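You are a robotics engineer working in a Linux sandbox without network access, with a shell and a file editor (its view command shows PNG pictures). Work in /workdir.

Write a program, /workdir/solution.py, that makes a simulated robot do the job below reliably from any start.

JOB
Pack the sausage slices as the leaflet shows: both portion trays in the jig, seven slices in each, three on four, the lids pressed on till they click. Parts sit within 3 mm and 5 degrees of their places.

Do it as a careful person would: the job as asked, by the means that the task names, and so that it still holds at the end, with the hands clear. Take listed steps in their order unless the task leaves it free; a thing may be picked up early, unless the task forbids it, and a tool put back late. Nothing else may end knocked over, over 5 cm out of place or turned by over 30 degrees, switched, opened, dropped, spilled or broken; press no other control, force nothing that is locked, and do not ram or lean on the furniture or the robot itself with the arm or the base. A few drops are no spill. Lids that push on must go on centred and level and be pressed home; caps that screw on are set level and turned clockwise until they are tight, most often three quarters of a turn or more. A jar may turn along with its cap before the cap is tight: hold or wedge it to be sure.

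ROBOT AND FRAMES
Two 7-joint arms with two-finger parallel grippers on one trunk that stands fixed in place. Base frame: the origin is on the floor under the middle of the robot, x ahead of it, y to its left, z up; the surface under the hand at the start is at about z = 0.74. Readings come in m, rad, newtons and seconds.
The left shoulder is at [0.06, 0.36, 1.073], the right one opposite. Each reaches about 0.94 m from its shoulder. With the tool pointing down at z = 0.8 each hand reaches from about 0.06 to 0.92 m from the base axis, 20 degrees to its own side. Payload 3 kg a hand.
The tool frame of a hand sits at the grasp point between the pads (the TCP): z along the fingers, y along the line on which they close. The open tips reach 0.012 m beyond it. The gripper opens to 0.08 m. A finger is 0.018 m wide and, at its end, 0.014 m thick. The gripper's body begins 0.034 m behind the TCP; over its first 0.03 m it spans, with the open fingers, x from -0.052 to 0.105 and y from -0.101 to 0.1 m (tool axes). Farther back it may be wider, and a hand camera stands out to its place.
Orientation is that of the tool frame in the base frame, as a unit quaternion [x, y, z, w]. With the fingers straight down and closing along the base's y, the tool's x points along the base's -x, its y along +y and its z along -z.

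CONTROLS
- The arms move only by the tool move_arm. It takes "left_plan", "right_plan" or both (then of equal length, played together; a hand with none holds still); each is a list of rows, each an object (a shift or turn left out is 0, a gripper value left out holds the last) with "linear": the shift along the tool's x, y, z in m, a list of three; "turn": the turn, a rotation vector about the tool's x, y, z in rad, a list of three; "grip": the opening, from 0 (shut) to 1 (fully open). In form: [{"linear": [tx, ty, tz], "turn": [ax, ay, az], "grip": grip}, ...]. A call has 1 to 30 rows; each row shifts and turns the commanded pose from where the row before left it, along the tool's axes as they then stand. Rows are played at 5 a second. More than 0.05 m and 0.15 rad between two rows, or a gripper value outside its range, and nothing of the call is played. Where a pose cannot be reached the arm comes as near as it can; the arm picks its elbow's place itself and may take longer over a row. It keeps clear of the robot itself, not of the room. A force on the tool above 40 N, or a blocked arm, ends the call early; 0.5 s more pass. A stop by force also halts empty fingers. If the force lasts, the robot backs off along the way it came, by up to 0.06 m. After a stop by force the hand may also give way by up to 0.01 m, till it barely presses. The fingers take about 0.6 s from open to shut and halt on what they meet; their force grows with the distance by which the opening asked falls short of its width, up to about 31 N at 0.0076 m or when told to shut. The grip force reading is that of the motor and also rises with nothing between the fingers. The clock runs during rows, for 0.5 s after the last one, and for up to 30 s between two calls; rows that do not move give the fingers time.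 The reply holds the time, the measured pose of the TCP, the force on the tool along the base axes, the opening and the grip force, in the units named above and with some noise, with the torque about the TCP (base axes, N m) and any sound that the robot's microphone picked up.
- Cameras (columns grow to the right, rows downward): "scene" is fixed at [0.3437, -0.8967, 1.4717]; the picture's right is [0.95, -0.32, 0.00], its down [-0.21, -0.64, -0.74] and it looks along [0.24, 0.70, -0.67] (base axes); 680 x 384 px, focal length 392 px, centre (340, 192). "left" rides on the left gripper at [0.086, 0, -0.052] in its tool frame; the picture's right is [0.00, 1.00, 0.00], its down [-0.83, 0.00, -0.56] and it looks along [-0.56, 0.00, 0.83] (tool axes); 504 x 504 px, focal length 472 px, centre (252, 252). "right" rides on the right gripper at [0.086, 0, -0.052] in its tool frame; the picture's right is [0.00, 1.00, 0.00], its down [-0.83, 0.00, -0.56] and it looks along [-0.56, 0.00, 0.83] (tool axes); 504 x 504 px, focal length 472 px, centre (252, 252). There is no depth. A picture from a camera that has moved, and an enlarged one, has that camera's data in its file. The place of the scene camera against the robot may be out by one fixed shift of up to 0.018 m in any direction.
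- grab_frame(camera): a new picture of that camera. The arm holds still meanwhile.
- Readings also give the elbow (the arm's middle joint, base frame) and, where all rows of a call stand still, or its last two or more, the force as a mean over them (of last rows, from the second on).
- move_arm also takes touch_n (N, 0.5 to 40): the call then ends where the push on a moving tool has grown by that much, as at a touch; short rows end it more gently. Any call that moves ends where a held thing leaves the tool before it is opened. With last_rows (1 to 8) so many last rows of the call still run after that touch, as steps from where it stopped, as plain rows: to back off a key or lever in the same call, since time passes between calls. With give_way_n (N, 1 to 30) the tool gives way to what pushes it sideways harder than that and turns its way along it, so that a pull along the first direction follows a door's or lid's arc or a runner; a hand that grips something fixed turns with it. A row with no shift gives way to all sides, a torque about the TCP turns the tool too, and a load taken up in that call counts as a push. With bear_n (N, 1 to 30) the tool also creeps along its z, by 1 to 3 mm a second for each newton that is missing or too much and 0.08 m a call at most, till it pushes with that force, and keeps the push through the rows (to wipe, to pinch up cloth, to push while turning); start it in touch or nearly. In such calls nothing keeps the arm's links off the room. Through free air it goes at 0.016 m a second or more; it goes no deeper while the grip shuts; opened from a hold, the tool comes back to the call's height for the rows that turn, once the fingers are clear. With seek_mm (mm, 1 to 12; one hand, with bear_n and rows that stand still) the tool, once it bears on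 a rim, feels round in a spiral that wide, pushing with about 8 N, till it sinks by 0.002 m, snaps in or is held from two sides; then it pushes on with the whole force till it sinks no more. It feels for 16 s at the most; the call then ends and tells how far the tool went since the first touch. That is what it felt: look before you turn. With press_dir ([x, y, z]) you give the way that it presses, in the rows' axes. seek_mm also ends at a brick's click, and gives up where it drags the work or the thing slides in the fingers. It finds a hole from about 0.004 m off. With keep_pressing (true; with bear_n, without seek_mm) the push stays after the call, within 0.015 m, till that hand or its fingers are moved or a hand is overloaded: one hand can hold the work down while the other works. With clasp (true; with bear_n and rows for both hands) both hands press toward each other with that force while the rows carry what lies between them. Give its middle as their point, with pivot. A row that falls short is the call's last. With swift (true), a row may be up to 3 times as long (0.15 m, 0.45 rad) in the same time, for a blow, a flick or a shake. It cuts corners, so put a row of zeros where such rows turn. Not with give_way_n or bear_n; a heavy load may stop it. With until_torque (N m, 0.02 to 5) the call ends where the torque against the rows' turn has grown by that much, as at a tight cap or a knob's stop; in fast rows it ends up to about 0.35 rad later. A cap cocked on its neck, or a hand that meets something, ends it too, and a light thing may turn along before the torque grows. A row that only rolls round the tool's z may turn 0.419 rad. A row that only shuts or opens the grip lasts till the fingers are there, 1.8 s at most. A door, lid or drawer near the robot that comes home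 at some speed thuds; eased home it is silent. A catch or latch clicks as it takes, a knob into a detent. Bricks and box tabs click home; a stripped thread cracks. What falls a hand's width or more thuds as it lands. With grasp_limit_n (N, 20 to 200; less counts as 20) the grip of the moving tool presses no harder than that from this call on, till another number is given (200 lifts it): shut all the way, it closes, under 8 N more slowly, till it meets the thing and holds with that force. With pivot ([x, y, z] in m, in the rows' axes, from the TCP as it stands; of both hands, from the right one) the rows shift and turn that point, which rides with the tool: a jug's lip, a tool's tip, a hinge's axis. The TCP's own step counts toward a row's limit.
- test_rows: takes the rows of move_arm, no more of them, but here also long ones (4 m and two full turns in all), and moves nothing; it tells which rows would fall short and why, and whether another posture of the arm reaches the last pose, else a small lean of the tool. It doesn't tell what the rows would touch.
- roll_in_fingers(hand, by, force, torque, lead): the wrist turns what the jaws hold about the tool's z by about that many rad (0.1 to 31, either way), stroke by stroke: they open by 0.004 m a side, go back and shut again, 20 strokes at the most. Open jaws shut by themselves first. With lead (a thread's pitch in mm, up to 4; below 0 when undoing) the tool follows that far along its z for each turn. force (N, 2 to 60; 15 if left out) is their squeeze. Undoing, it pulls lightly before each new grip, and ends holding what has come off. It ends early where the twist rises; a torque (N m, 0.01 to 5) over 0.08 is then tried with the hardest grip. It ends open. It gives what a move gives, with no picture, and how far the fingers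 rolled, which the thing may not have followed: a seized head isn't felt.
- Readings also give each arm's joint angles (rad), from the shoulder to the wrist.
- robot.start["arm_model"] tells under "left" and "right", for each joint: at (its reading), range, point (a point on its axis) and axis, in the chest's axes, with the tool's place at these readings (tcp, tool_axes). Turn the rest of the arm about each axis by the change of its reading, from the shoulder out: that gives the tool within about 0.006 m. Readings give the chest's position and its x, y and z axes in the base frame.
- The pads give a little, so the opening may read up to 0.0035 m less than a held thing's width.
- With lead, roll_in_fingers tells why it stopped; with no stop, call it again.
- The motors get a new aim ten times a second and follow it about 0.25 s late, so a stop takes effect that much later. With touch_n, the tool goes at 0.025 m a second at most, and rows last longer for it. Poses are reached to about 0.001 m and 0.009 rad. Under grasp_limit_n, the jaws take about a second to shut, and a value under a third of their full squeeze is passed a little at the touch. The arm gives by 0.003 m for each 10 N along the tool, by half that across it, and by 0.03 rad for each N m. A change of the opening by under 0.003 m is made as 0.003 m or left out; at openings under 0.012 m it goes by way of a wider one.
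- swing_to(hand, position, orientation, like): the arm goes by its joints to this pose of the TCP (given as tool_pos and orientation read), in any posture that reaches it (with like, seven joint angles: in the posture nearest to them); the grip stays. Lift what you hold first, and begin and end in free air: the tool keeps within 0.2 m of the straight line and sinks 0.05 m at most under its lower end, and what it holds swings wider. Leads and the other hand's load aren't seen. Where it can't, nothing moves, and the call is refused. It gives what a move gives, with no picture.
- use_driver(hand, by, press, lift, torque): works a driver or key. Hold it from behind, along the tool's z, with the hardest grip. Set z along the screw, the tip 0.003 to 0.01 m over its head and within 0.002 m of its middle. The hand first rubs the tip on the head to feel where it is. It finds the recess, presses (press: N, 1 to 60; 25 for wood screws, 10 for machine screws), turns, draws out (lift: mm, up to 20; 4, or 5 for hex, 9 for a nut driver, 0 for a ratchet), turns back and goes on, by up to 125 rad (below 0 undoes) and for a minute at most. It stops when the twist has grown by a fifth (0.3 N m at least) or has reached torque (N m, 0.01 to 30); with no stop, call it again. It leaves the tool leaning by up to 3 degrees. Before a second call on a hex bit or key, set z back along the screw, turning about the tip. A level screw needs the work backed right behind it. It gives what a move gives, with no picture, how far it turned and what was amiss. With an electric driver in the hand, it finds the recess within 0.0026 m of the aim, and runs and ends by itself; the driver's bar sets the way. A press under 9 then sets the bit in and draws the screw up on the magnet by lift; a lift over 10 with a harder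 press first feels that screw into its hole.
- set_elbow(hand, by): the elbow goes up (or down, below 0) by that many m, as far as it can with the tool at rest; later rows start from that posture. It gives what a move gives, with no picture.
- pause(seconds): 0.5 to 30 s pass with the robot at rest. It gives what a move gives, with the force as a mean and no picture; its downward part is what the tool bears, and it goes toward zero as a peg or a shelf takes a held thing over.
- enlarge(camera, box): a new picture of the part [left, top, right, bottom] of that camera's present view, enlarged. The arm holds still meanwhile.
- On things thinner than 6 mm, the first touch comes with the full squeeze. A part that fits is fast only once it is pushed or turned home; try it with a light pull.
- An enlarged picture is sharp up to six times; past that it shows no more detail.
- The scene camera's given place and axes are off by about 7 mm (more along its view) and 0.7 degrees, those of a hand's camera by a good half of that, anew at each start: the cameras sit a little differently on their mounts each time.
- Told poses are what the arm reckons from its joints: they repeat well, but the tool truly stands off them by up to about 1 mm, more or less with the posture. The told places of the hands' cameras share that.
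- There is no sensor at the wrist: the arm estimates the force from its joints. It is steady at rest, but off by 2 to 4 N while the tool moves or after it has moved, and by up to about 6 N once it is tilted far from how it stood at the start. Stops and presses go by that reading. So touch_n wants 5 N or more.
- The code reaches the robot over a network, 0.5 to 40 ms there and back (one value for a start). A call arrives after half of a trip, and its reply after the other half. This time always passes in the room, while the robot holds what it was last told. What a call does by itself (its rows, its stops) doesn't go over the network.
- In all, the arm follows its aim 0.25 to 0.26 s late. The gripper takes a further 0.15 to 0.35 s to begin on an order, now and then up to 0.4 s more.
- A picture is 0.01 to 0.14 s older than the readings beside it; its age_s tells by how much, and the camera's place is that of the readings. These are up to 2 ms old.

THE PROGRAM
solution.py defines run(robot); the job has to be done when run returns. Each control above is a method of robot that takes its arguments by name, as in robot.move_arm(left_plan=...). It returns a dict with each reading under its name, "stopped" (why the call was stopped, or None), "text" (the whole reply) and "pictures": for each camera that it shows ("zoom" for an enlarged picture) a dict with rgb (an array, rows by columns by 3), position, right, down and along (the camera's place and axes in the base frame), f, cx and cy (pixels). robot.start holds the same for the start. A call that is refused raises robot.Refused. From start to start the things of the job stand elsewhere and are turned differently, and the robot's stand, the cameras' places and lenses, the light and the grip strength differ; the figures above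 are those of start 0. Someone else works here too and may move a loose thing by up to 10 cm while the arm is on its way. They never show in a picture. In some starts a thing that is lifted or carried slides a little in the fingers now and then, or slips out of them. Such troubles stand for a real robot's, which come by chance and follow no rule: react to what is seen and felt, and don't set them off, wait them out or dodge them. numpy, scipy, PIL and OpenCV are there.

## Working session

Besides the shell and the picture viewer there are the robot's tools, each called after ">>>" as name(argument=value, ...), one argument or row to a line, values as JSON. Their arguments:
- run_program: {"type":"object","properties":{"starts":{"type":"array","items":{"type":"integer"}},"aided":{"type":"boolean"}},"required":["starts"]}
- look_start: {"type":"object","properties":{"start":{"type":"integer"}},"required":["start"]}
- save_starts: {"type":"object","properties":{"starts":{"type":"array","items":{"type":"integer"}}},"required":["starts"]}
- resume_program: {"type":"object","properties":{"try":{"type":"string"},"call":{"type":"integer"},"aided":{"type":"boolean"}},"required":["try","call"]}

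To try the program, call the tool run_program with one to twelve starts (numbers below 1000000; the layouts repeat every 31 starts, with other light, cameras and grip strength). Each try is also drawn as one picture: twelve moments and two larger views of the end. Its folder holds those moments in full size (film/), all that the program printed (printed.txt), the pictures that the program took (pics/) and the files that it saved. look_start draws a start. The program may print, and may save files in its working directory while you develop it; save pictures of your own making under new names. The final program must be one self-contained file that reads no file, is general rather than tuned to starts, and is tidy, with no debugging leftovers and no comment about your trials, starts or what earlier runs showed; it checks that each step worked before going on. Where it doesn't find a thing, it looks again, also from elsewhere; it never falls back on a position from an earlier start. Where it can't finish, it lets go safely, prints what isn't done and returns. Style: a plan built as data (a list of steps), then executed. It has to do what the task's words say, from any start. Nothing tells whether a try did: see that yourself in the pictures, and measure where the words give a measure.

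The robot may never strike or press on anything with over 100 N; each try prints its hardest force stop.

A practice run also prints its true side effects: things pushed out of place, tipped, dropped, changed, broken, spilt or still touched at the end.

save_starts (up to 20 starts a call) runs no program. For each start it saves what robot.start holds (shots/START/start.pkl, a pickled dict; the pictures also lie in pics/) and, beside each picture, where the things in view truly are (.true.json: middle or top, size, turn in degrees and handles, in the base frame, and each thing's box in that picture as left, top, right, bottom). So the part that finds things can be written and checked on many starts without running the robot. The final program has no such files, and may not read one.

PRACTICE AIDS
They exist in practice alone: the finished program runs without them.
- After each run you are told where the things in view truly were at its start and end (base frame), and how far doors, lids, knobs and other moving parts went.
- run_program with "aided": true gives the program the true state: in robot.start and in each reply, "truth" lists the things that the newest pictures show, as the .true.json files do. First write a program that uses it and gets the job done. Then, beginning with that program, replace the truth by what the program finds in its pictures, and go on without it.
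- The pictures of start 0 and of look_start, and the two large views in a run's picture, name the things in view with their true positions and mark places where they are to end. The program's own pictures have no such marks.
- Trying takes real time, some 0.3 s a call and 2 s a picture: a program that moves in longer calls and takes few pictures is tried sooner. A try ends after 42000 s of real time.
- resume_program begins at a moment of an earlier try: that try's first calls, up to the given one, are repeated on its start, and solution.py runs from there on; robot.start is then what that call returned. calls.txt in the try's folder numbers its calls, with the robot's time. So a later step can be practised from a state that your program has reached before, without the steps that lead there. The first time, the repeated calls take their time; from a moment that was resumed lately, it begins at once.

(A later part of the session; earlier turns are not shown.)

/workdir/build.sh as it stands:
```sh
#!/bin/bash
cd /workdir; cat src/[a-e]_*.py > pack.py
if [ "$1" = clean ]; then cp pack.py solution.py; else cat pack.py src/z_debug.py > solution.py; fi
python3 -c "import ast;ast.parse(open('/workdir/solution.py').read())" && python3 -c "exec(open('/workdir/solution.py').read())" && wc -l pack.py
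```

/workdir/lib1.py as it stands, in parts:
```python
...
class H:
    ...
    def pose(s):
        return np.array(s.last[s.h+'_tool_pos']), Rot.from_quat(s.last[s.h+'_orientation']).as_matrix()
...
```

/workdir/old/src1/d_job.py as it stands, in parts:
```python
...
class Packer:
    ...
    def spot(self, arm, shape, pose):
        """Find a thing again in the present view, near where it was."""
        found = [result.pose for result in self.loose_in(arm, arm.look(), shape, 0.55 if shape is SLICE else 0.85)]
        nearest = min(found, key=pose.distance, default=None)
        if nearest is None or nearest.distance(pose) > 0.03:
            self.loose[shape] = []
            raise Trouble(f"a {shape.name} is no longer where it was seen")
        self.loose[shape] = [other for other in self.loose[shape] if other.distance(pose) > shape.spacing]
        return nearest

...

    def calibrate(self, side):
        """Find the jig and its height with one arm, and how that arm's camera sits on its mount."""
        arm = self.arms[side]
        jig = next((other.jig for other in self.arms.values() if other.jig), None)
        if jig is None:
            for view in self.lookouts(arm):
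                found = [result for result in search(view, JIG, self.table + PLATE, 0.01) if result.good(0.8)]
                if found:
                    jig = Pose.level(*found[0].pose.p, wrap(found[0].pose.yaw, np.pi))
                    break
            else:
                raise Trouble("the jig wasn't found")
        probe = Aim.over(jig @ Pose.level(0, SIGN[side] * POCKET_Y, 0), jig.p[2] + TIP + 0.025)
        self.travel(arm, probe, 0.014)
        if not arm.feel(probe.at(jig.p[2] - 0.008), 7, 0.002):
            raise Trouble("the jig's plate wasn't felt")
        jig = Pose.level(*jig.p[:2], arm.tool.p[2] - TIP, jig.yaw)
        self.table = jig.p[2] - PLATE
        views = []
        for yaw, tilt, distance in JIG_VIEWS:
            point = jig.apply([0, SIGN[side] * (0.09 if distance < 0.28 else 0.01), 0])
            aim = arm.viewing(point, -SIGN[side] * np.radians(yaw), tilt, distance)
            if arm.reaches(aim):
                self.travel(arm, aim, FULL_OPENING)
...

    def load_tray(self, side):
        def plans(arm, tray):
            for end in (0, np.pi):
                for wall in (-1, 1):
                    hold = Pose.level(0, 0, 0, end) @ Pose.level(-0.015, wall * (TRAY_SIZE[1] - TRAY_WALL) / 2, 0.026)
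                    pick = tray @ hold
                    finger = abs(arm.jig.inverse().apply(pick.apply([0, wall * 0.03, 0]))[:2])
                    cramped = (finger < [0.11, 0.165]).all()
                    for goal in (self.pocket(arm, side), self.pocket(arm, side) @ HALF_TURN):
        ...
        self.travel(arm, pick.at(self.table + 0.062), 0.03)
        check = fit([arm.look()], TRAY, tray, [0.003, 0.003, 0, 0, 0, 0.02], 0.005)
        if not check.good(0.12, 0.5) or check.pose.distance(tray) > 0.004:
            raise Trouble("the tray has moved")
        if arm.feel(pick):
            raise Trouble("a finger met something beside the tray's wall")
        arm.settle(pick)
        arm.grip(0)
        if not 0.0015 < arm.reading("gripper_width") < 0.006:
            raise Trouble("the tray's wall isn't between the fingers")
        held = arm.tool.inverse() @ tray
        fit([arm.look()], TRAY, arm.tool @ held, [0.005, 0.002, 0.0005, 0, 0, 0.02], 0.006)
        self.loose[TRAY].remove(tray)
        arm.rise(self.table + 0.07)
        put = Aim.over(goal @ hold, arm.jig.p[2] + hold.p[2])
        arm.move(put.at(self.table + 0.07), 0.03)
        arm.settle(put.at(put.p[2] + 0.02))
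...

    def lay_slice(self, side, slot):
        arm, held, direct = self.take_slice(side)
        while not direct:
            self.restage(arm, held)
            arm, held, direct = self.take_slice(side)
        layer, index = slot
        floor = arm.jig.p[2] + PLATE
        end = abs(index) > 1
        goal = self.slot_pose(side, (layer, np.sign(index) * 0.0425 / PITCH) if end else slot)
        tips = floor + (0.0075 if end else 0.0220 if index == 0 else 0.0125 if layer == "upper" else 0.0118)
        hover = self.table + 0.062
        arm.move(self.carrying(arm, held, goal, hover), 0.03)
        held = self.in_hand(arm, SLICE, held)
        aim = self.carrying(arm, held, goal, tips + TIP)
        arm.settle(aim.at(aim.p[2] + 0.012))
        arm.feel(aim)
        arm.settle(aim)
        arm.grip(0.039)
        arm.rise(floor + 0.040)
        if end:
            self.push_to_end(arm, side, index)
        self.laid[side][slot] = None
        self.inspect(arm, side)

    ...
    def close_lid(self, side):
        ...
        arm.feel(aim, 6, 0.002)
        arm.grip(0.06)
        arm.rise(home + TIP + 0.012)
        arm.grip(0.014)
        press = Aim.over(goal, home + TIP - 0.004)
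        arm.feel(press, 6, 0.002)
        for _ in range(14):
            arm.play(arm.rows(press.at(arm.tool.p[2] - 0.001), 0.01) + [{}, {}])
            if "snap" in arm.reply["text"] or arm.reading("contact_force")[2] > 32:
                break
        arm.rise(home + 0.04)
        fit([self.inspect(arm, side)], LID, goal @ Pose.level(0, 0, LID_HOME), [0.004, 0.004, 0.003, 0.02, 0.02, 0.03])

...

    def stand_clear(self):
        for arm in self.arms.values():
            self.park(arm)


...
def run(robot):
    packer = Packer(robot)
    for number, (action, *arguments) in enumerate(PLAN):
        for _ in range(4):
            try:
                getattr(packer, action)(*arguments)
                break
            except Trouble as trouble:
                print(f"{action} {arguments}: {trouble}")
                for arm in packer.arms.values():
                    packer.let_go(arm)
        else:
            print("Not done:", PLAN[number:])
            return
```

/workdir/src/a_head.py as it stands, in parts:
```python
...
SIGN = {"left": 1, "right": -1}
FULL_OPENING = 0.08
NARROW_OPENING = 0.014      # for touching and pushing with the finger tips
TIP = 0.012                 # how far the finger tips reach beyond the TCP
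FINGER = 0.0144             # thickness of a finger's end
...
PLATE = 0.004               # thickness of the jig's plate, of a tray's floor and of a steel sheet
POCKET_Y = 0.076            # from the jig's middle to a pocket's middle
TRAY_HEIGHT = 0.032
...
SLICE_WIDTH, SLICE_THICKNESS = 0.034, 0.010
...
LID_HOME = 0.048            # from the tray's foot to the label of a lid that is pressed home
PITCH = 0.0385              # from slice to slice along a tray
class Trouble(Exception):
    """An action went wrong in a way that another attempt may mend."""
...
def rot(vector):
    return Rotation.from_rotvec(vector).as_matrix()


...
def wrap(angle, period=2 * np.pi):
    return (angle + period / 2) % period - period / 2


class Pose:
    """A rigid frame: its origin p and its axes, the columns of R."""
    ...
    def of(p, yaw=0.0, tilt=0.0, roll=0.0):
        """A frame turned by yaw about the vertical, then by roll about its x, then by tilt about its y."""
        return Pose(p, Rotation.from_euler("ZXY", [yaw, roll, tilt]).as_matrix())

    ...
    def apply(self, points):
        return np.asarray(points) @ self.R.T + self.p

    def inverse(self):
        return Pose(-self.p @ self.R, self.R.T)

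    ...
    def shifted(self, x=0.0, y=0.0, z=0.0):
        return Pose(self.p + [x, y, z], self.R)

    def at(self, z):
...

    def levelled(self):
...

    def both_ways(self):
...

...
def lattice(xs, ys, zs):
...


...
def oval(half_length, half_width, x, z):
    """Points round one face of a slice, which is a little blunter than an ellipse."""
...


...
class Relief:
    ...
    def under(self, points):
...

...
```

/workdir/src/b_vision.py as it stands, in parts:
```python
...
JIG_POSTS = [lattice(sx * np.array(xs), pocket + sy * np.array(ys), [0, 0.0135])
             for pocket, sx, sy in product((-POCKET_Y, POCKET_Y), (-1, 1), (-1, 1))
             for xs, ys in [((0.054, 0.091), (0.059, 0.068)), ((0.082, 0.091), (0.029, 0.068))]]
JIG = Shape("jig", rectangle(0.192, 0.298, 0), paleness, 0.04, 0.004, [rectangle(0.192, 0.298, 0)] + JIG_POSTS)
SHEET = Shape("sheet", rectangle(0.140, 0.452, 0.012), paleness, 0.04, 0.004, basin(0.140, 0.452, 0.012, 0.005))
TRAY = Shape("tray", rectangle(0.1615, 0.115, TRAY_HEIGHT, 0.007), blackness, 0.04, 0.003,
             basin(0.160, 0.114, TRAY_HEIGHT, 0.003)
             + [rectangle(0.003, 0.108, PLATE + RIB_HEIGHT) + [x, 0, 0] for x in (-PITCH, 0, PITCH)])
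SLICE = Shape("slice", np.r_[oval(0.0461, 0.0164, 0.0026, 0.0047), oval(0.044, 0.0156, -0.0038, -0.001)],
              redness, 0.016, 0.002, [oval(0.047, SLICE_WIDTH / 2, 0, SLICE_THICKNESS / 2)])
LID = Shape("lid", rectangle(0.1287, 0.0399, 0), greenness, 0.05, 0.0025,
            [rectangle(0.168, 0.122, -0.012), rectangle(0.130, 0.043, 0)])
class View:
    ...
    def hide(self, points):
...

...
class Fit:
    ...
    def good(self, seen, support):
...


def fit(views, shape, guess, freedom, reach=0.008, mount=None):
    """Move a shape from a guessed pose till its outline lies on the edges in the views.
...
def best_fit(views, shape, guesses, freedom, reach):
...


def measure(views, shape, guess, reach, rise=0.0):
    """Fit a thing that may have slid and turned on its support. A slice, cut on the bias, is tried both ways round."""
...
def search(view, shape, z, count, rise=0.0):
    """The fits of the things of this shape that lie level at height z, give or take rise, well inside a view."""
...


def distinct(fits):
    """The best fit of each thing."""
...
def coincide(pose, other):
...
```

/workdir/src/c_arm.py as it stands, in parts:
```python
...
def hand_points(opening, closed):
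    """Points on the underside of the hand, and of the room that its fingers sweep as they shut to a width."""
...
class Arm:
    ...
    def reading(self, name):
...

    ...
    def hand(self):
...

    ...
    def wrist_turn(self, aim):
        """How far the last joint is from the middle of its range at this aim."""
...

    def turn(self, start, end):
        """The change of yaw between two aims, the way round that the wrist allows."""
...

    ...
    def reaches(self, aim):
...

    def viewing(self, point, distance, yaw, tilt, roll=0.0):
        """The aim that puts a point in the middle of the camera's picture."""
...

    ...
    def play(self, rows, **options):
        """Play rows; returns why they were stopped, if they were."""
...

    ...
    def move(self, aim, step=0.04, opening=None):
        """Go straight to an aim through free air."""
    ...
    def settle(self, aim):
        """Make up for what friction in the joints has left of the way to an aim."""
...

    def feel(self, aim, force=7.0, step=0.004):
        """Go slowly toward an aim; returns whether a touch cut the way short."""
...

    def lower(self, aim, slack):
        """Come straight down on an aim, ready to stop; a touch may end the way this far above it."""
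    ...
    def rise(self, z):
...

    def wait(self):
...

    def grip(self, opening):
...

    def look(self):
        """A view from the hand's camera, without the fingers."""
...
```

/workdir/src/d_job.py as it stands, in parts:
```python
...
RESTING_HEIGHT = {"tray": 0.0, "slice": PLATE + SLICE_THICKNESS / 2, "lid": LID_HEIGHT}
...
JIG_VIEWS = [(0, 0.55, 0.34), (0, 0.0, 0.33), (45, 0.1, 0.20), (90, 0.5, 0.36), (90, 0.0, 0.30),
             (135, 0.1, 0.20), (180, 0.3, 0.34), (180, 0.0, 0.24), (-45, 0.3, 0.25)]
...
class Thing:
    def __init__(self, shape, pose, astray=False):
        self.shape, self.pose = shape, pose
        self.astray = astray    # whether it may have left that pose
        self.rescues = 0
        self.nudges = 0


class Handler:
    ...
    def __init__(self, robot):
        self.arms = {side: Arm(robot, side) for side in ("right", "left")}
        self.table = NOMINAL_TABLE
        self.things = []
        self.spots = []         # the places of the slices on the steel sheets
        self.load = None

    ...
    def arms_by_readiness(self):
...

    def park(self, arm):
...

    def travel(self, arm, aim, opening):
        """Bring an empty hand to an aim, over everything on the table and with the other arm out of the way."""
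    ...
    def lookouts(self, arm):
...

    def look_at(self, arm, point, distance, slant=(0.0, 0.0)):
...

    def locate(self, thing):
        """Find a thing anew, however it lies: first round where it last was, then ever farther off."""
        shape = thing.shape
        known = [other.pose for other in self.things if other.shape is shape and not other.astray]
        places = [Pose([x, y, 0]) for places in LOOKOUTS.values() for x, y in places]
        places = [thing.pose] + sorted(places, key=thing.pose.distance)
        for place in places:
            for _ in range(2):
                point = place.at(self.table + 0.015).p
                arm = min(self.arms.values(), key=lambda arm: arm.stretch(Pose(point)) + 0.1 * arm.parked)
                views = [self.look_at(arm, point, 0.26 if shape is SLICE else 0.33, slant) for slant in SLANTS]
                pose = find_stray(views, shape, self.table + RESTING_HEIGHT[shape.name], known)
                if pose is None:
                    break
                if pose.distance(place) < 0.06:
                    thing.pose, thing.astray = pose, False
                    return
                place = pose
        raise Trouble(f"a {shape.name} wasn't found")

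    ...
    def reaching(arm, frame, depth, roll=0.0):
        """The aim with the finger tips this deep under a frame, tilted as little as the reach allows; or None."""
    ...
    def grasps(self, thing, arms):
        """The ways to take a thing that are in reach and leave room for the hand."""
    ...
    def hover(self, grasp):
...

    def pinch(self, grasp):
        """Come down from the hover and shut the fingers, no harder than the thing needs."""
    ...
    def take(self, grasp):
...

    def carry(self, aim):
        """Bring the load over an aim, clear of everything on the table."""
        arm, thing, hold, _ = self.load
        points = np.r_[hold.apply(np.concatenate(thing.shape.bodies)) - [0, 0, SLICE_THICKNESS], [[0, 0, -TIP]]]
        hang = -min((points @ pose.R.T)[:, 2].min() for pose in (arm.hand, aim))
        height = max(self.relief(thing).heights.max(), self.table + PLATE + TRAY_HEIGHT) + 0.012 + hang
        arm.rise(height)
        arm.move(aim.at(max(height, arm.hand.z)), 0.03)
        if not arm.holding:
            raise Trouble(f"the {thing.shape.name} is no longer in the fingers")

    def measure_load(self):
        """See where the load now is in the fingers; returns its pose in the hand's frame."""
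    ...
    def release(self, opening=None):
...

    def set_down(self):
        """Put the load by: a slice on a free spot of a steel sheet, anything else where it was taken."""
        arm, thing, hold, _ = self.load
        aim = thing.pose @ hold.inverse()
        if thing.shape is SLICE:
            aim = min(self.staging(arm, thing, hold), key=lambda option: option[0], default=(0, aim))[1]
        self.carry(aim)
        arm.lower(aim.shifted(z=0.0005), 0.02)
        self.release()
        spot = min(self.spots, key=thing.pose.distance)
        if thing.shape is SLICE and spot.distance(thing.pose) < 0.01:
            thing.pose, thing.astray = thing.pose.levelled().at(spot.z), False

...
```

```bash
cd /workdir && python3 - <<'E'
s=open('src/d_job.py').read()
s=s[:s.index('    def set_down(self):')]
s=s.replace('''        points = np.r_[hold.apply(np.concatenate(thing.shape.bodies)) - [0, 0, SLICE_THICKNESS], [[0, 0, -TIP]]]
''','''        points = np.r_[hold.apply(np.concatenate(thing.shape.bodies) - [0, 0, 0.01]), [[0, 0, -TIP]]]
''').replace("PLATE + TRAY_HEIGHT) + 0.012 + hang","PLATE + TRAY_HEIGHT) + 0.011 + hang")
s=s.replace('''                    thing.pose, thing.astray = pose, False
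                    return
''','''                    thing.pose = pose
                    return
''')
s=s.replace("        self.spots = []         # the places of the slices on the steel sheets","        self.spots = []         # poses in which a slice may be put by")
s=s.replace("        self.nudges = 0\n","")
s+='''    def set_down(self, takers):
        """Put the load by: a slice on a free spot where one of these arms can take it, anything else where it was."""
        arm, thing, hold, _ = self.load
        options = self.stagings(takers) if thing.shape is SLICE else []
        _, aim, spot = min(options, key=lambda option: option[0], default=(0, thing.pose @ hold.inverse(), None))
        self.carry(aim)
        arm.lower(aim, 0.02)
        self.release()
        if spot is not None:
            thing.pose, thing.astray = thing.pose.levelled().at(spot.z), False

    def stagings(self, takers):
        """The ways to lay the held slice on a free spot: (cost, aim, spot)."""
        arm, thing, hold, _ = self.load
        relief = self.relief(thing)
        room = lattice(np.linspace(-0.045, 0.045, 19), np.linspace(-0.028, 0.028, 12), [0])
        lowest = np.r_[hold.apply(oval(0.044, 0.0, 0, -SLICE_THICKNESS / 2)), lattice([-0.009, 0.009], [0], [-TIP])]
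        for spot in (way for spot in self.spots for way in spot.both_ways()):
            if relief.under(spot.apply(room)).max() > spot.z:
                continue
            level = spot @ hold.inverse()
            tilts = sorted(np.arange(0, 0.66, 0.05), key=lambda tilt: abs(tilt - level.tilt))
            aim = next(filter(arm.reaches, (Pose.of(level.p, level.yaw, tilt) for tilt in tilts)), None)
            if aim is not None:
                aim = aim.shifted(z=spot.z - SLICE_THICKNESS / 2 + 0.001 - aim.apply(lowest)[:, 2].min())
                upright = {taker: spot.both_ways()[taker.side == "right"].shifted(z=0.01) for taker in takers}
                stretch = min(taker.stretch(pick) + 2 * (not taker.reaches(pick)) for taker, pick in upright.items())
                on_table = spot.z < self.table + RESTING_HEIGHT["slice"] - 0.001
                yield stretch + on_table + 0.2 * abs(aim.tilt - level.tilt) + 0.1 * spot.distance(arm.hand), aim, spot

    def shift(self, thing, goal):
        """Slide a tray or a closed pack to a goal close by, without lifting it."""
        grasp = min(self.grasps(thing, self.arms.values()), key=lambda grasp: grasp.cost, default=None)
        if grasp is None:
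            raise Trouble(f"there is no room to take hold of the {thing.shape.name}")
        self.hover(grasp)
        self.pinch(grasp)
        grasp.arm.feel(goal @ thing.pose.inverse() @ grasp.arm.hand, 10, 0.002)
        grasp.arm.grip(grasp.opening)

    def drag(self, thing, motion):
        """Slide a slice under a light touch of the finger tips; motion is the change of its pose."""
        relief, points = self.relief(thing), hand_points(NARROW_OPENING, NARROW_OPENING)
        offsets = lattice([0, -0.02, 0.02], [0, -0.008, 0.008], [SLICE_THICKNESS / 2])
        options = []
        for arm, offset, quarter in product(self.arms.values(), offsets, range(4)):
            start = self.reaching(arm, thing.pose.levelled() @ Pose.of(offset, quarter * np.pi / 2), 0.0)
            if start is not None and arm.reaches(motion @ start):
                gap = min(relief.gaps(aim.apply(points)).min() for aim in (start, motion @ start))
                cost = (300 * max(0.002 - gap, 0) + 30 * np.linalg.norm(offset[:2]) + start.lean + 0.3 * arm.parked
                        + 0.5 * (quarter % 2 == 0) + 0.1 * abs(arm.turn(arm.hand, start)))
                options.append((cost, arm, start))
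        if not options:
            raise Trouble("a slice can't be reached to be dragged")
        _, arm, start = min(options, key=lambda option: option[0])
        self.travel(arm, start.shifted(z=0.045), NARROW_OPENING)
        arm.settle(start.shifted(z=0.045))
        arm.feel(start.shifted(z=0.008))
        if not arm.feel(start.shifted(z=-0.008), 6, 0.002):
            raise Trouble("the slice wasn't felt under the finger tips")
        arm.feel((motion @ arm.hand).shifted(z=-0.0005), 12, 0.003)

    def room_for(self, thing):
        """The shift of a slice, along a free way, that best makes room for the fingers beside it."""
        relief = self.relief(thing)
        underside = thing.pose.apply(np.r_[oval(0.044, 0.015, 0, -0.005), oval(0.03, 0.005, 0, -0.005)])
        across = thing.pose.levelled().apply(lattice(np.linspace(-0.01, 0.01, 5), np.linspace(-0.037, 0.037, 26), [0]))

        def cost(shift):
            way = underside + np.linspace(0, 1, 20)[:, None, None] * shift
            rubbing = np.maximum(-relief.gaps(way) - 0.002, 0).mean(1)
            ground = np.median(relief.under(way[-1]))
            bumps = np.maximum(relief.under(np.r_[way[-1], across + shift]) - ground - 0.002, 0).mean()
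            return 5 * (rubbing.max() - rubbing[0]) + bumps + 0.005 * np.linalg.norm(shift)

        return Pose(min((rot([0, 0, angle]) @ [length, 0, 0] for angle in np.radians(np.arange(0, 360, 15))
                         for length in (0.02, 0.035, 0.05, 0.08, 0.12, 0.16)), key=cost))


'''
open('src/d_handle.py','w').write(s)
import os; os.remove('src/d_job.py')
E
cat > src/e_job.py <<'E'
# ---------------------------------------------------------------- the job

# layer is 0 or 1; index counts slices from the middle of the tray.
Step = namedtuple("Step", "action side layer index", defaults=(None, None, None))
SIDES = ("right", "left")
LAYERS = [(-1.5, 1.5, -0.5, 0.5), (-1, 1, 0)]
PLAN = (
    [Step("calibrate", side) for side in SIDES]
    + [Step("survey")]
    + [Step("load_tray", side) for side in SIDES]
    + [Step("lay_slice", side, layer, index) for layer in (0, 1) for side in SIDES for index in LAYERS[layer]]
    + [Step(action, side) for side in SIDES for action in ("set_lid", "press_lid")]
    + [Step("stand_clear")]
)
MOST_TROUBLES = 8           # for one step


def misfit(pose, goal):
    """How far a pose is from its goal, as a share of what the job allows."""
    return max(pose.distance(goal) / 0.003, abs(wrap(pose.yaw - goal.yaw, np.pi)) / np.radians(5))


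class Packer(Handler):
    """Carries out the steps of the plan, and puts right what goes wrong between them."""

    def __init__(self, robot):
        super().__init__(robot)
        self.done = {}          # for each finished step, the thing that it packed or None
        self.seats = {side: Pose([0, SIGN[side] * POCKET_Y, 0]) for side in SIDES}     # the trays in the jig's frame
        self.unchecked = set()  # the sides whose packs were touched since the last look into them

    def pending(self):
        return [step for step in PLAN if step not in self.done]

    def pack(self, side):
        return {step: thing for step, thing in self.done.items() if thing and step.side == side}

    def loose(self, shape):
        return [thing for thing in self.things
                if thing.shape is shape and not thing.astray and thing not in self.done.values()]

    def place(self, arm, step):
        """Where the thing of a step belongs, as this arm finds it."""
        if step.action == "load_tray":
            return arm.jig @ Pose([0, SIGN[step.side] * POCKET_Y, 0])
        if step.action == "lay_slice":
            inside = Pose.of([step.index * PITCH, 0, PLATE + (step.layer + 0.5) * SLICE_THICKNESS], -np.pi / 2)
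        else:
            inside = Pose([0, 0, LID_HOME])
        return arm.jig @ self.seats[step.side] @ inside

    def servers(self, side):
        """The arms that reach all of a pack, the readier first."""
        return [arm for arm in self.arms_by_readiness() if arm.side == side or all(
            arm.stretch(arm.jig @ self.seats[side] @ Pose([x, 0, 0.02])) < arm.STRETCH for x in (-0.06, 0.06))]

    def fetch(self, shape, plans):
        """Take the loose thing with the cheapest of the plans (cost, grasp, goal); returns that goal."""
        def cheapest(things, arms):
            options = [plan for thing in things for grasp in self.grasps(thing, arms) for plan in plans(grasp)]
            if not options:
                for thing in things[:1]:
                    thing.astray = True
                raise Trouble(f"there is no way to take a {shape.name}")
            return min(options, key=lambda plan: plan[0])[1:]

        grasp, _ = cheapest(self.loose(shape), self.arms.values())
        arm, thing = grasp.arm, grasp.thing
        if shape is SLICE:
            self.hover(grasp)
        result = measure([arm.look() if shape is SLICE else self.look_at(arm, thing.pose.p, 0.25)],
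                         shape, thing.pose, 0.01)
        if result.good(0.5, 0.6):
            thing.pose = result.pose
            grasp, goal = cheapest([thing], [arm])
            self.hover(grasp)
            result = result if shape is SLICE else measure([arm.look()], shape, thing.pose, 0.004)
            if result.good(0.1, 0.5) and result.pose.distance(thing.pose) < 0.007:
                self.take(grasp)
                return goal
        thing.astray = True
        raise Trouble(f"a {shape.name} is no longer where it was seen")

    def fetch_for(self, shape, step):
        """Take a tray or a lid, which may go in either way round; returns its goal."""
        def plans(grasp):
            arm, thing = grasp.arm, grasp.thing
            for goal in self.place(arm, step).both_ways():
                put = goal @ thing.pose.inverse() @ grasp.aim
                if arm.reaches(put) and put.tilt > -0.15:
                    yield (grasp.cost + 5 * thing.pose.distance(goal) + 0.3 * abs(arm.turn(grasp.aim, put))
                           + put.lean - 10 * (thing.rescues > 0)), grasp, goal

        return self.fetch(shape, plans)

    def let_in(self, step, opening=None):
        """Let go of the load in its pack; returns the thing."""
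        self.unchecked.add(step.side)
        thing = self.release(opening)
        thing.astray = False
        return thing

    # The steps.

    def calibrate(self, step):
        """Find the jig and its height with one arm, and how that arm's camera sits on its mount."""
        arm, sign = self.arms[step.side], SIGN[step.side]
        jig = next((thing.pose for thing in self.things if thing.shape is JIG), None)
        if jig is None:
            fits = (result for view in self.lookouts(arm) for result in search(view, JIG, self.table + PLATE, 4, 0.01))
            jig = next((Pose.of(result.pose.p, wrap(result.pose.yaw, np.pi)) for result in fits), None)
        if jig is None:
            raise Trouble("the jig wasn't found")
        probe = jig @ Pose([0, sign * POCKET_Y, TIP])
        self.travel(arm, probe.shifted(z=0.035), NARROW_OPENING)
        if not arm.feel(probe.shifted(z=-0.02), step=0.002):
            raise Trouble("the jig's plate wasn't felt")
        jig = jig.at(arm.hand.z - TIP)
        self.table = jig.z - PLATE
        views = []
        for yaw, tilt, distance in JIG_VIEWS:
            point = jig.apply([0, sign * (0.09 if distance < 0.28 else 0.01), 0])
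            aim = arm.viewing(point, distance, -sign * np.radians(yaw), tilt)
            if arm.reaches(aim):
                self.travel(arm, aim, FULL_OPENING)
                views.append(arm.look())
                for post in JIG_POSTS:
                    views[-1].hide(jig.apply(post))
        result = fit(views, JIG, jig, [0.02, 0.02, 0, 0, 0, 0.05], 0.016, arm.mount)
        if len(views) < 4 or not result.good(0.25, 0.75):
            arm.mount[:] = 0
            raise Trouble(f"the {arm.side} camera couldn't be calibrated")
        arm.jig = result.pose
        self.things = [Thing(JIG, result.pose)]

    def survey(self, _):
        """Find the trays, slices, lids and steel sheets. What isn't seen counts as astray and is looked for next."""
        views = [view for arm in self.arms_by_readiness() for view in self.lookouts(arm)]
        for shape, count in ((TRAY, 2), (SLICE, 14), (LID, 2)):
            z = self.table + RESTING_HEIGHT[shape.name]
            fits = distinct([result for view in views for result in search(view, shape, z, count + 1)])[:count]
            self.things += [Thing(shape, result.pose) for result in fits]
            self.things += [Thing(shape, self.things[0].pose, astray=True) for _ in range(count - len(fits))]
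        self.spots = sorted((thing.pose for thing in self.loose(SLICE)), key=lambda pose: pose.p[1])
        for row in (self.spots[:7], self.spots[-7:]) if len(self.spots) >= 7 else ():
            x, y, _ = np.array([spot.p for spot in row]).T
            guess = Pose.of([x.mean(), y.mean(), self.table], -np.polyfit(y, x, 1)[0])
            self.things.append(Thing(SHEET, measure(views, SHEET, guess, 0.014).pose))
        self.spots += [tray.pose.at(self.table + SLICE_THICKNESS / 2) for tray in self.loose(TRAY)]

    def load_tray(self, step):
        goal = self.fetch_for(TRAY, step)
        arm, put = self.load.arm, goal @ self.load.hold.inverse()
        self.carry(put)
        arm.settle(put.at(arm.hand.z))
        arm.feel(put.shifted(z=0.016))
        arm.feel(put.shifted(z=-0.004), step=0.002)
        tray = self.release(0.02)
        probe = self.place(arm, step) @ Pose([PITCH / 2, 0, PLATE + TIP])
        if not arm.reaches(probe):
            probe = probe.both_ways()[1]
        self.travel(arm, probe.shifted(z=0.05), NARROW_OPENING)
        arm.feel(probe.shifted(z=0.016))
        if not arm.feel(probe.shifted(z=-0.003), step=0.002) or arm.hand.z > probe.z + 0.0018:
            raise Trouble("the tray doesn't sit on the jig's plate")
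        tray.astray = False
        self.unchecked.add(step.side)
        return tray

    def lay_slice(self, step):
        def plans(grasp):
            arm, goal = grasp.arm, self.place(grasp.arm, step)
            hold = grasp.aim.inverse() @ grasp.thing.pose
            if (arm in self.servers(step.side) and hold.lean < 0.02 and abs(hold.p[0]) < 0.003
                    and abs(arm.wrist_turn(goal @ hold.inverse())) < arm.WRIST_SWING - 0.2):
                yield grasp.cost, grasp, goal
            else:
                yield grasp.cost + 3, grasp, None

        for _ in range(4):
            goal = self.fetch(SLICE, plans)
            if goal is not None:
                break
            self.set_down(self.servers(step.side))
        else:
            raise Trouble("no slice could be taken upright")
        arm, floor = self.load.arm, goal.z - (step.layer + 0.5) * SLICE_THICKNESS
        at_end = abs(step.index) > 1
        if at_end:
            goal = goal @ Pose([0, -np.sign(step.index) * 0.01525, 0])
        # The tips stay over the slices that lie beside the place.
        tips = floor + (0.0075 if at_end else 0.022 if step.index == 0 else 0.0125 if step.layer else 0.0118)
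        self.carry((goal @ self.load.hold.inverse()).levelled())
        arm.lower((goal @ self.measure_load().inverse()).levelled().at(tips + TIP), 0.003)
        self.unchecked.add(step.side)
        thing = self.release(0.039)
        if at_end:
            self.push_to_end(arm, step, floor)
        thing.astray = False
        return thing

    def push_to_end(self, arm, step, floor):
        """A finger doesn't fit between an end slice and the wall, so the slice is pushed the last of the way."""
        tray = arm.jig @ self.seats[step.side]
        start = Pose.of([*tray.p[:2], floor + 0.0065 + TIP], arm.hand.yaw)
        arm.rise(floor + 0.028 + TIP)
        arm.move(start.at(arm.hand.z), opening=NARROW_OPENING)
        arm.lower(start, 0.002)
        way = abs(step.index) * PITCH + 0.0005 - SLICE_WIDTH / 2 - FINGER - arm.reading("gripper_width") / 2
        outward = np.sign(step.index) * tray.R[:, 0]
        arm.feel(start.shifted(*way * outward), 12)
        arm.move(start.shifted(*(way - 0.004) * outward).shifted(z=0.002))

    def set_lid(self, step):
        goal = self.fetch_for(LID, step)
        arm = self.load.arm
        self.carry(goal @ self.load.hold.inverse())
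        put = goal @ self.measure_load().inverse()
        arm.settle(put.at(arm.hand.z))
        arm.feel(put.shifted(z=0.01))
        arm.feel(put, 6, 0.002)
        lid = self.release()
        result = fit([self.look_at(arm, goal.p, 0.19)], LID, goal.shifted(z=0.003), [0.005] * 3 + [0.05] * 3, 0.008)
        lid.pose = result.pose
        if not result.good(0.6, 0.6) or misfit(lid.pose, goal) > 1 or lid.pose.z > goal.z + 0.009:
            raise Trouble("the lid doesn't lie centred on its tray")
        lid.astray = False
        return lid

    def press_lid(self, step):
        """Press with the finger tips, a little harder each time, till the lid clicks; then centre the pack."""
        arm, lid = self.servers(step.side)[0], self.done[Step("set_lid", step.side)]
        home = self.place(arm, step)
        if not any(self.press(arm, home @ Pose([x, 0, TIP])) for x in (0, -0.045, 0.045)):
            self.lose(Step("set_lid", step.side), "the lid didn't click")
        goal = self.place(arm, Step("load_tray", step.side)).at(home.z)
        for _ in range(3):
            result = measure([self.look_at(arm, goal.p, 0.19)], LID, goal, 0.005)
            lid.pose = result.pose
            if not result.good(0.6, 0.6) or misfit(lid.pose, goal) < 0.45:
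                break
            self.shift(lid, goal)

    def press(self, arm, aim):
        """Whether pressing at an aim made the lid click, or found it home."""
        aim = min(filter(arm.reaches, aim.both_ways()), key=lambda way: abs(arm.turn(arm.hand, way)), default=aim)
        self.travel(arm, aim.shifted(z=0.025), NARROW_OPENING)
        arm.settle(aim.shifted(z=0.025))
        arm.feel(aim.shifted(z=-0.003), 6, 0.002)
        clicked = False
        for _ in range(20):
            clicked = "snap" in arm.reply["text"] or "click" in arm.reply["text"]
            if clicked or arm.reading("contact_force")[2] > 31:
                break
            arm.play(arm.rows(arm.hand.shifted(z=-0.001), 0.01) + [{}, {}])
        depth = aim.z - arm.hand.z
        arm.move(aim.shifted(z=0.025), 0.01)
        return clicked or depth > 0

    def stand_clear(self, _):
        for arm in self.arms.values():
            self.park(arm)

    # Between the steps.

    def put_right(self):
        """Deal with a thing left in the hand, with things astray and with packs that were touched."""
        if self.load:
            self.load.arm.wait()
            if self.load.arm.holding:
                self.set_down(self.arms.values())
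            else:
                self.release()
        for thing in self.things:
            for _ in range(5):
                if thing.astray:
                    self.rescue(thing)
            if thing.astray:
                raise Trouble(f"a {thing.shape.name} couldn't be got free")
        for side in sorted(self.unchecked):
            self.check_pack(side)
            self.unchecked.remove(side)

    def lose(self, step, why):
        self.done.pop(step).astray = True
        raise Trouble(why)

    def rescue(self, thing):
        """Find a thing that fell or was moved. A slice goes back on a sheet; if it is hemmed in, it is first dragged."""
        thing.rescues += 1
        self.locate(thing)
        self.unchecked |= {side for side in SIDES if self.pack(side) and Step("set_lid", side) not in self.done
                           and thing.pose.distance(self.pack(side)[Step("load_tray", side)].pose) < 0.2}
        if thing.shape is not SLICE:
            thing.astray = False
            return
        grasp = min(self.grasps(thing, self.arms.values()), key=lambda grasp: grasp.cost, default=None)
        gaps = [step for step in self.pending() if step.action == "lay_slice"
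                and coincide(thing.pose, self.place(self.arms["right"], step))]
        if grasp and thing.rescues % 3:
            self.hover(grasp)
            self.take(grasp)
            self.set_down(self.arms.values())
        elif gaps:
            self.done[gaps[0]], thing.astray = thing, False
        else:
            self.drag(thing, self.room_for(thing))

    def check_pack(self, side):
        """Look down into an open pack, and nudge the tray and the slices till they are well within their bounds."""
        nudges, pack = Counter(), self.pack(side)
        while pack:
            arm = self.servers(side)[0]
            view = self.look_at(arm, (arm.jig @ self.seats[side]).apply([0, 0, 0.02]), 0.215)
            off = [step for step in pack if self.measure_packed(arm, view, step) > 0.5 and nudges[step] < 3]
            if not off:
                break
            step, thing = off[0], pack[off[0]]
            nudges[step] += 1
            if thing.shape is TRAY:
                self.shift(thing, self.place(arm, step))
            else:
                self.drag(thing, self.place(arm, step) @ thing.pose.inverse())
        for step in nudges:
            if pack[step].shape is SLICE and misfit(pack[step].pose, self.place(arm, step)) > 1:
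                self.lose(step, "a slice won't stay in its place")

    def measure_packed(self, arm, view, step):
        """Measure the thing that a step packed; returns its misfit."""
        thing, goal = self.done[step], self.place(arm, step)
        if thing.shape is TRAY:
            result = measure([view], TRAY, goal, 0.005)
            if result.good(0.5, 0.6):
                self.seats[step.side] = arm.jig.inverse() @ result.pose
            elif len(self.pack(step.side)) == 1:
                self.lose(step, "the tray isn't seen in its pocket")
            thing.pose = arm.jig @ self.seats[step.side]
            return misfit(thing.pose, goal) if result.good(0.5, 0.6) else 0.0
        if step.layer == 0 and any(step._replace(layer=1, index=step.index + half) in self.done for half in (-0.5, 0.5)):
            thing.pose = goal
            return 0.0
        result = best_fit([view], SLICE, [goal, goal @ Pose([0, 0.005, 0]), goal @ Pose([0, -0.005, 0])],
                          [0.006, 0.006, 0, 0, 0, 0.1], 0.005)
        if not result.good(0.5, 0.45):
            self.lose(step, "a slice isn't seen in its place")
        thing.pose = result.pose
        return misfit(thing.pose, goal)

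    def give_up(self):
        """Lay down what is held, right where it is, and take the hands away."""
        try:
            if self.load:
                arm = self.load.arm
                arm.feel(arm.hand.at(self.table + TIP))
                self.release()
            self.stand_clear(None)
        except Trouble as trouble:
            print(trouble)


def run(robot):
    packer = Packer(robot)
    troubles = Counter()
    while packer.pending():
        try:
            packer.put_right()
            step = packer.pending()[0]
            packer.done[step] = getattr(packer, step.action)(step)
        except Trouble as trouble:
            step = packer.pending()[0]
            print(f"{describe(step)}: {trouble}")
            troubles[step] += 1
            if troubles[step] > MOST_TROUBLES:
                packer.give_up()
                print("Not done:", "; ".join(map(describe, packer.pending())))
                return


def describe(step):
    return " ".join(str(part) for part in step if part is not None)
E
cat > src/z_debug.py <<'E'


# ================================================================ development logging
import pickle as _pk, time as _time, traceback as _tb, builtins as _bi
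np.set_printoptions(precision=4, suppress=True, linewidth=170)
_LOG = []; _OUT = []; _S = dict(truth=[], n=0, pic=0, quiet=0, packer=None, drops=0); _STRAYS = []
_DROP = {}
def _note(*a): _OUT.append(f"[{_S['n']:4d}] " + ' '.join(str(x) for x in a))
def print(*a):
    _note('PRINT', *a)
    if not _DROP or 'Not done' in str(a[0]) or 'Traceback' in str(a[0]): _bi.print(f"[{_S['n']}]", ' '.join(map(str, a))[:700 if 'Traceback' in str(a[0]) else 130])
def _r(v, k=1000, d=1): return np.round(np.array(v, float) * k, d).tolist()
def _ang(p): return _r([p.yaw, p.tilt, p.roll], 57.3, 0)
def _true(name, p):
    T = [t for t in _S['truth'] or [] if name in t['name'] and (name != 'tray' or 'lid' not in t['name']) and 'sheet' not in t['name']]
    return min(T, key=lambda t: np.linalg.norm(np.array(t['centre']) - p), default=None)
def _err(shape, pose):
    mid = pose.apply([0, 0, dict(tray=0.016, lid=-0.011).get(shape.name, 0)])
    t = _true(shape.name, mid)
    if t is None: return ''
    c = np.array(t['centre'])
    if np.linalg.norm(c - mid) > 0.06: return 'no truth'
    dy = np.degrees(np.arctan2(pose.R[1, 0], pose.R[0, 0])) - t['yaw'] - (0 if shape.name == 'slice' else 90)
    return f"ERR {_r(mid - c)} {wrap(dy, 360 if shape.name == 'slice' else 180):.1f} tilt {np.degrees(pose.lean):.0f}/{t['tilt']}"
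class _Proxy:
    def __init__(s, r):
        s.r = r; s.start = r.start; s.Refused = r.Refused; _S['truth'] = r.start.get('truth')
        s.rng = np.random.default_rng(int(abs(r.start['right_tool_pos'][0]) * 1e5) + _DROP.get('seed', 0))
    def __getattr__(s, name):
        def call(**k):
            _S['n'] += 1
            P = _S['packer']; dropped = False
            h = 'left' if 'left_plan' in k else 'right'
            if name == 'move_arm' and P and P.load and _S.get('carrying') and len(k[h + '_plan']) > 3 and 'touch_n' not in k:
                rows = k[h + '_plan']; t = P.load.thing; far = len(rows) > 7
                if getattr(t, 'drops', 0) < _DROP.get('each', 1) and s.rng.random() < _DROP.get(t.shape.name, 0) * (1 if far else 0.1):
                    i = int(s.rng.integers(int(_DROP.get('late', 0) * len(rows)), len(rows) - 1)); t.drops = getattr(t, 'drops', 0) + 1
                    rows = [dict(w) for w in rows[:i + 2]]; rows[max(i - 1, 0)]['grip'] = (P.load.arm.reading('gripper_width') + 0.014) / FULL_OPENING
                    k = {h + '_plan': rows}; dropped = True
            r = getattr(s.r, name)(**k)
            if dropped: r = dict(r, stopped='TEST DROP left the tool'); _S['drops'] += 1
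            if r.get('truth') is not None: _S['truth'] = r['truth']
            rec = dict(r)
            if r.get('pictures'):
                _S['pic'] = _S['n']
                rec['pictures'] = {c: {a: b for a, b in p.items() if a != 'rgb'} for c, p in r['pictures'].items()}
            _LOG.append((name, k, rec))
            if name == 'move_arm':
                extra = [l for l in r['text'].split('\n') if not l.startswith(('time_s', 'left', 'right', 'chest', 'truth', 'stopped'))]
                if extra or r['stopped']: _note('   ', h, 'STOP' if r['stopped'] else '', (r['stopped'] or '')[:150], extra or '', _r(r[h + '_tool_pos']), r[h + '_contact_force'], r[h + '_gripper_width'])
            return r
        return call
def _wrap_method(cls, name, after=None, before=None):
    f = getattr(cls, name)
    def g(self, *a, **k):
        if before: before(self, *a)
        elif after is None: _note(name, *[describe(x)[len(x.action):] if isinstance(x, Step) else x.shape.name if isinstance(x, Thing) else getattr(x, 'side', x) for x in a if isinstance(x, (str, Step, Arm, Thing))])
        r = f(self, *a, **k)
        if after: after(self, r, *a)
        return r
    setattr(cls, name, g)
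def _logged(name, loud):
    f = globals()[name]
    def g(*a, **k):
        _S['quiet'] += 1
        try: r = f(*a, **k)
        finally: _S['quiet'] -= 1
        if loud and not _S['quiet']:
            guess = a[2][0] if isinstance(a[2], list) else a[2]
            _note(f"    {name} {a[1].name} moved {_r(r.pose.p - guess.p)} {wrap(r.pose.yaw - guess.yaw) * 57.3:.1f} seen {r.seen:.2f} sup {r.support:.2f}", _err(a[1], r.pose))
        return r
    globals()[name] = g
for _n in ('fit', 'best_fit', 'measure'): _logged(_n, True)
for _n in ('search', 'find_stray'): _logged(_n, False)
_fs = find_stray
def find_stray(views, shape, z, known):
    t = _time.time(); r = _fs(views, shape, z, known)
    _STRAYS.append(dict(n=_S['n'], shape=shape.name, z=z, known=[(p.p, p.R) for p in known], found=r and (r.p, r.R)))
    _note(f"    stray {shape.name} {_time.time() - t:.0f}s", *(['NONE'] if r is None else [_r(r.p, d=0), _ang(r), _err(shape, r)]))
    return r
for _n in ('calibrate', 'survey', 'load_tray', 'lay_slice', 'set_lid', 'press_lid', 'set_down', 'rescue', 'check_pack', 'give_up'): _wrap_method(Packer, _n)
_wrap_method(Packer, '__init__', lambda s, r, *a: _S.update(packer=s))
_wrap_method(Packer, 'calibrate', lambda s, r, st: _note('    mount', _r(s.arms[st.side].mount), 'jig', _r(s.arms[st.side].jig.p), round(s.arms[st.side].jig.yaw, 4)))
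_wrap_method(Packer, 'survey', lambda s, r, *a: _note('    found', dict(Counter(t.shape.name for t in s.things if not t.astray))))
_wrap_method(Packer, 'pinch', lambda s, r, g: _note('    pinch', g.arm.reading('gripper_width'), g.arm.reading('finger_force')),
             lambda s, g: _note('    grasp', g.arm.side, _r(g.aim.p, d=0), _ang(g.aim), 'open', g.opening, 'hold', _r((g.aim.inverse() @ g.thing.pose).p, d=0)))
_wrap_method(Packer, 'drag', None, lambda s, t, m: _note('    DRAG', _r(t.pose.p, d=0), _r((m @ t.pose).p - t.pose.p), round(m.yaw * 57.3, 1)))
_wrap_method(Packer, 'shift', None, lambda s, t, g: _note('    SHIFT', t.shape.name, _r(g.p - t.pose.p)))
_carry = Packer.carry
def _c(self, aim):
    _S['carrying'] = True
    try: return _carry(self, aim)
    finally: _S['carrying'] = False
Packer.carry = _c
_run = run
def run(robot):
    t = _time.time()
    try: _run(_Proxy(robot))
    except Exception:
        print(_tb.format_exc()[-700:] + 'Traceback')
    finally:
        _note('real', round(_time.time() - t), 's', 'drops', _S['drops'])
        open('notes.txt', 'w').write('\n'.join(_OUT) + '\n')
        _pk.dump(({k: v for k, v in robot.start.items() if k != 'pictures'}, _LOG), open('log.pkl', 'wb'))
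        _pk.dump(_STRAYS, open('strays.pkl', 'wb'))
E
./build.sh; python3 - <<'E'
import pickle,json,glob,numpy as np
for i in range(0,20):
    s=pickle.load(open(f'/workdir/shots/{i}/start.pkl','rb'))
    T=[t for f in glob.glob(f'/workdir/shots/{i}/pics/*.true.json') for t in (lambda j:j if isinstance(j,list) else j.get('things',j.get('truth')))(json.load(open(f)))]
    X=[t['centre'] for t in T if 'sausage' in t['name']]
    print(i,s['chest position'] if 'chest position' in s else [k for k in s if 'chest' in k],np.round([min(x[0] for x in X),max(x[0] for x in X)],3),end=' | ')
print({t['name'] for t in T})
E
```

```text
1175 pack.py
0 [0.0, -0.0001, 1.0731] [0.763 0.781] | 1 [-0.0, -0.0, 1.0731] [0.821 0.832] | 2 [0.0, -0.0001, 1.073] [0.809 0.827] | 3 [-0.0002, 0.0, 1.073] [0.762 0.777] | 4 [-0.0, 0.0, 1.0729] [0.767 0.791] | 5 [-0.0001, 0.0001, 1.073] [0.816 0.826] | 6 [0.0001, -0.0001, 1.0728] [0.761 0.784] | 7 [0.0, -0.0001, 1.0728] [0.789 0.832] | 8 [0.0001, -0.0, 1.0729] [0.727 0.786] | 9 [-0.0, 0.0001, 1.0732] [0.794 0.825] | 10 [-0.0001, -0.0, 1.0731] [0.757 0.774] | 11 [-0.0, -0.0, 1.073] [0.82  0.834] | 12 [0.0001, 0.0002, 1.0731] [0.732 0.775] | 13 [0.0001, 0.0, 1.073] [0.816 0.835] | 14 [-0.0001, 0.0, 1.0729] [0.812 0.83 ] | 15 [0.0001, 0.0001, 1.073] [0.766 0.775] | 16 [0.0002, -0.0, 1.073] [0.823 0.837] | 17 [-0.0001, 0.0001, 1.0729] [0.766 0.776] | 18 [-0.0, -0.0, 1.0728] [0.81  0.838] | 19 [0.0001, -0.0, 1.0729] [0.769 0.782] | {'frozen sausage slice', 'portion tray'}
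```

```bash
cd /workdir && python3 - <<'E'
s=open('src/e_job.py').read(); i=s.index('    def let_in'); j=s.index('    # The steps.')
open('src/e_job.py','w').write(s[:i]+s[j:])
E
./build.sh; python3 -m pyflakes pack.py 2>&1 | head
```

```text
1168 pack.py
python3.13: No module named pyflakes
```

>>> run_program(
  starts=[0],
  aided=true,
)

```text
start 0: the program ran to its end; ended at 949 s after 555 calls; force stops 0; side effects: none; picture: runs/012_start0/film.png
truly, at the start (base frame, m): portion tray middle [0.572, 0.163, 0.756], turned -80.0 degrees; frozen sausage slice middle [0.772, 0.336, 0.749], turned -2.0 degrees; frozen sausage slice middle [0.766, 0.275, 0.749], turned 176.0 degrees; frozen sausage slice middle [0.774, 0.214, 0.749], turned 3.0 degrees; frozen sausage slice middle [0.773, 0.153, 0.749], turned -178.0 degrees; frozen sausage slice middle [0.771, 0.092, 0.749], turned 4.0 degrees; frozen sausage slice middle [0.775, 0.031, 0.749], turned 176.0 degrees; frozen sausage slice middle [0.775, -0.03, 0.749], turned -4.0 degrees; portion tray middle [0.496, -0.341, 0.756], turned -78.0 degrees; frozen sausage slice middle [0.764, -0.144, 0.749], turned 6.0 degrees; frozen sausage slice middle [0.763, -0.205, 0.749], turned -174.0 degrees; frozen sausage slice middle [0.767, -0.266, 0.749], turned 2.0 degrees; frozen sausage slice middle [0.777, -0.327, 0.749], turned -178.0 degrees; frozen sausage slice middle [0.775, -0.388, 0.749], turned -1.0 degrees; frozen sausage slice middle [0.781, -0.449, 0.749], turned -177.0 degrees; frozen sausage slice middle [0.777, -0.51, 0.749], turned 5.0 degrees
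truly, at the end (base frame, m): portion tray middle [0.582, -0.003, 0.76], turned -90.0 degrees; frozen sausage slice middle [0.619, -0.002, 0.764], turned -89.0 degrees; frozen sausage slice middle [0.6, -0.004, 0.753], turned 91.0 degrees; frozen sausage slice middle [0.543, -0.154, 0.764], turned -90.0 degrees; frozen sausage slice middle [0.62, -0.158, 0.764], turned 91.0 degrees; frozen sausage slice middle [0.581, -0.154, 0.764], turned -90.0 degrees; frozen sausage slice middle [0.543, -0.001, 0.764], turned -90.0 degrees; frozen sausage slice middle [0.582, -0.001, 0.764], turned -90.0 degrees; portion tray middle [0.581, -0.155, 0.76], turned -90.0 degrees; frozen sausage slice middle [0.562, -0.002, 0.753], turned -89.0 degrees; frozen sausage slice middle [0.601, -0.155, 0.753], turned -89.0 degrees; frozen sausage slice middle [0.524, -0.155, 0.753], turned -89.0 degrees; frozen sausage slice middle [0.563, -0.154, 0.753], turned -89.0 degrees; frozen sausage slice middle [0.64, -0.156, 0.753], turned -89.0 degrees; frozen sausage slice middle [0.524, -0.001, 0.753], turned -89.0 degrees; frozen sausage slice middle [0.638, -0.002, 0.753], turned -90.0 degrees
[415] lay_slice left 1 -1: the slice isn't seen where it should be in the fingers
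```

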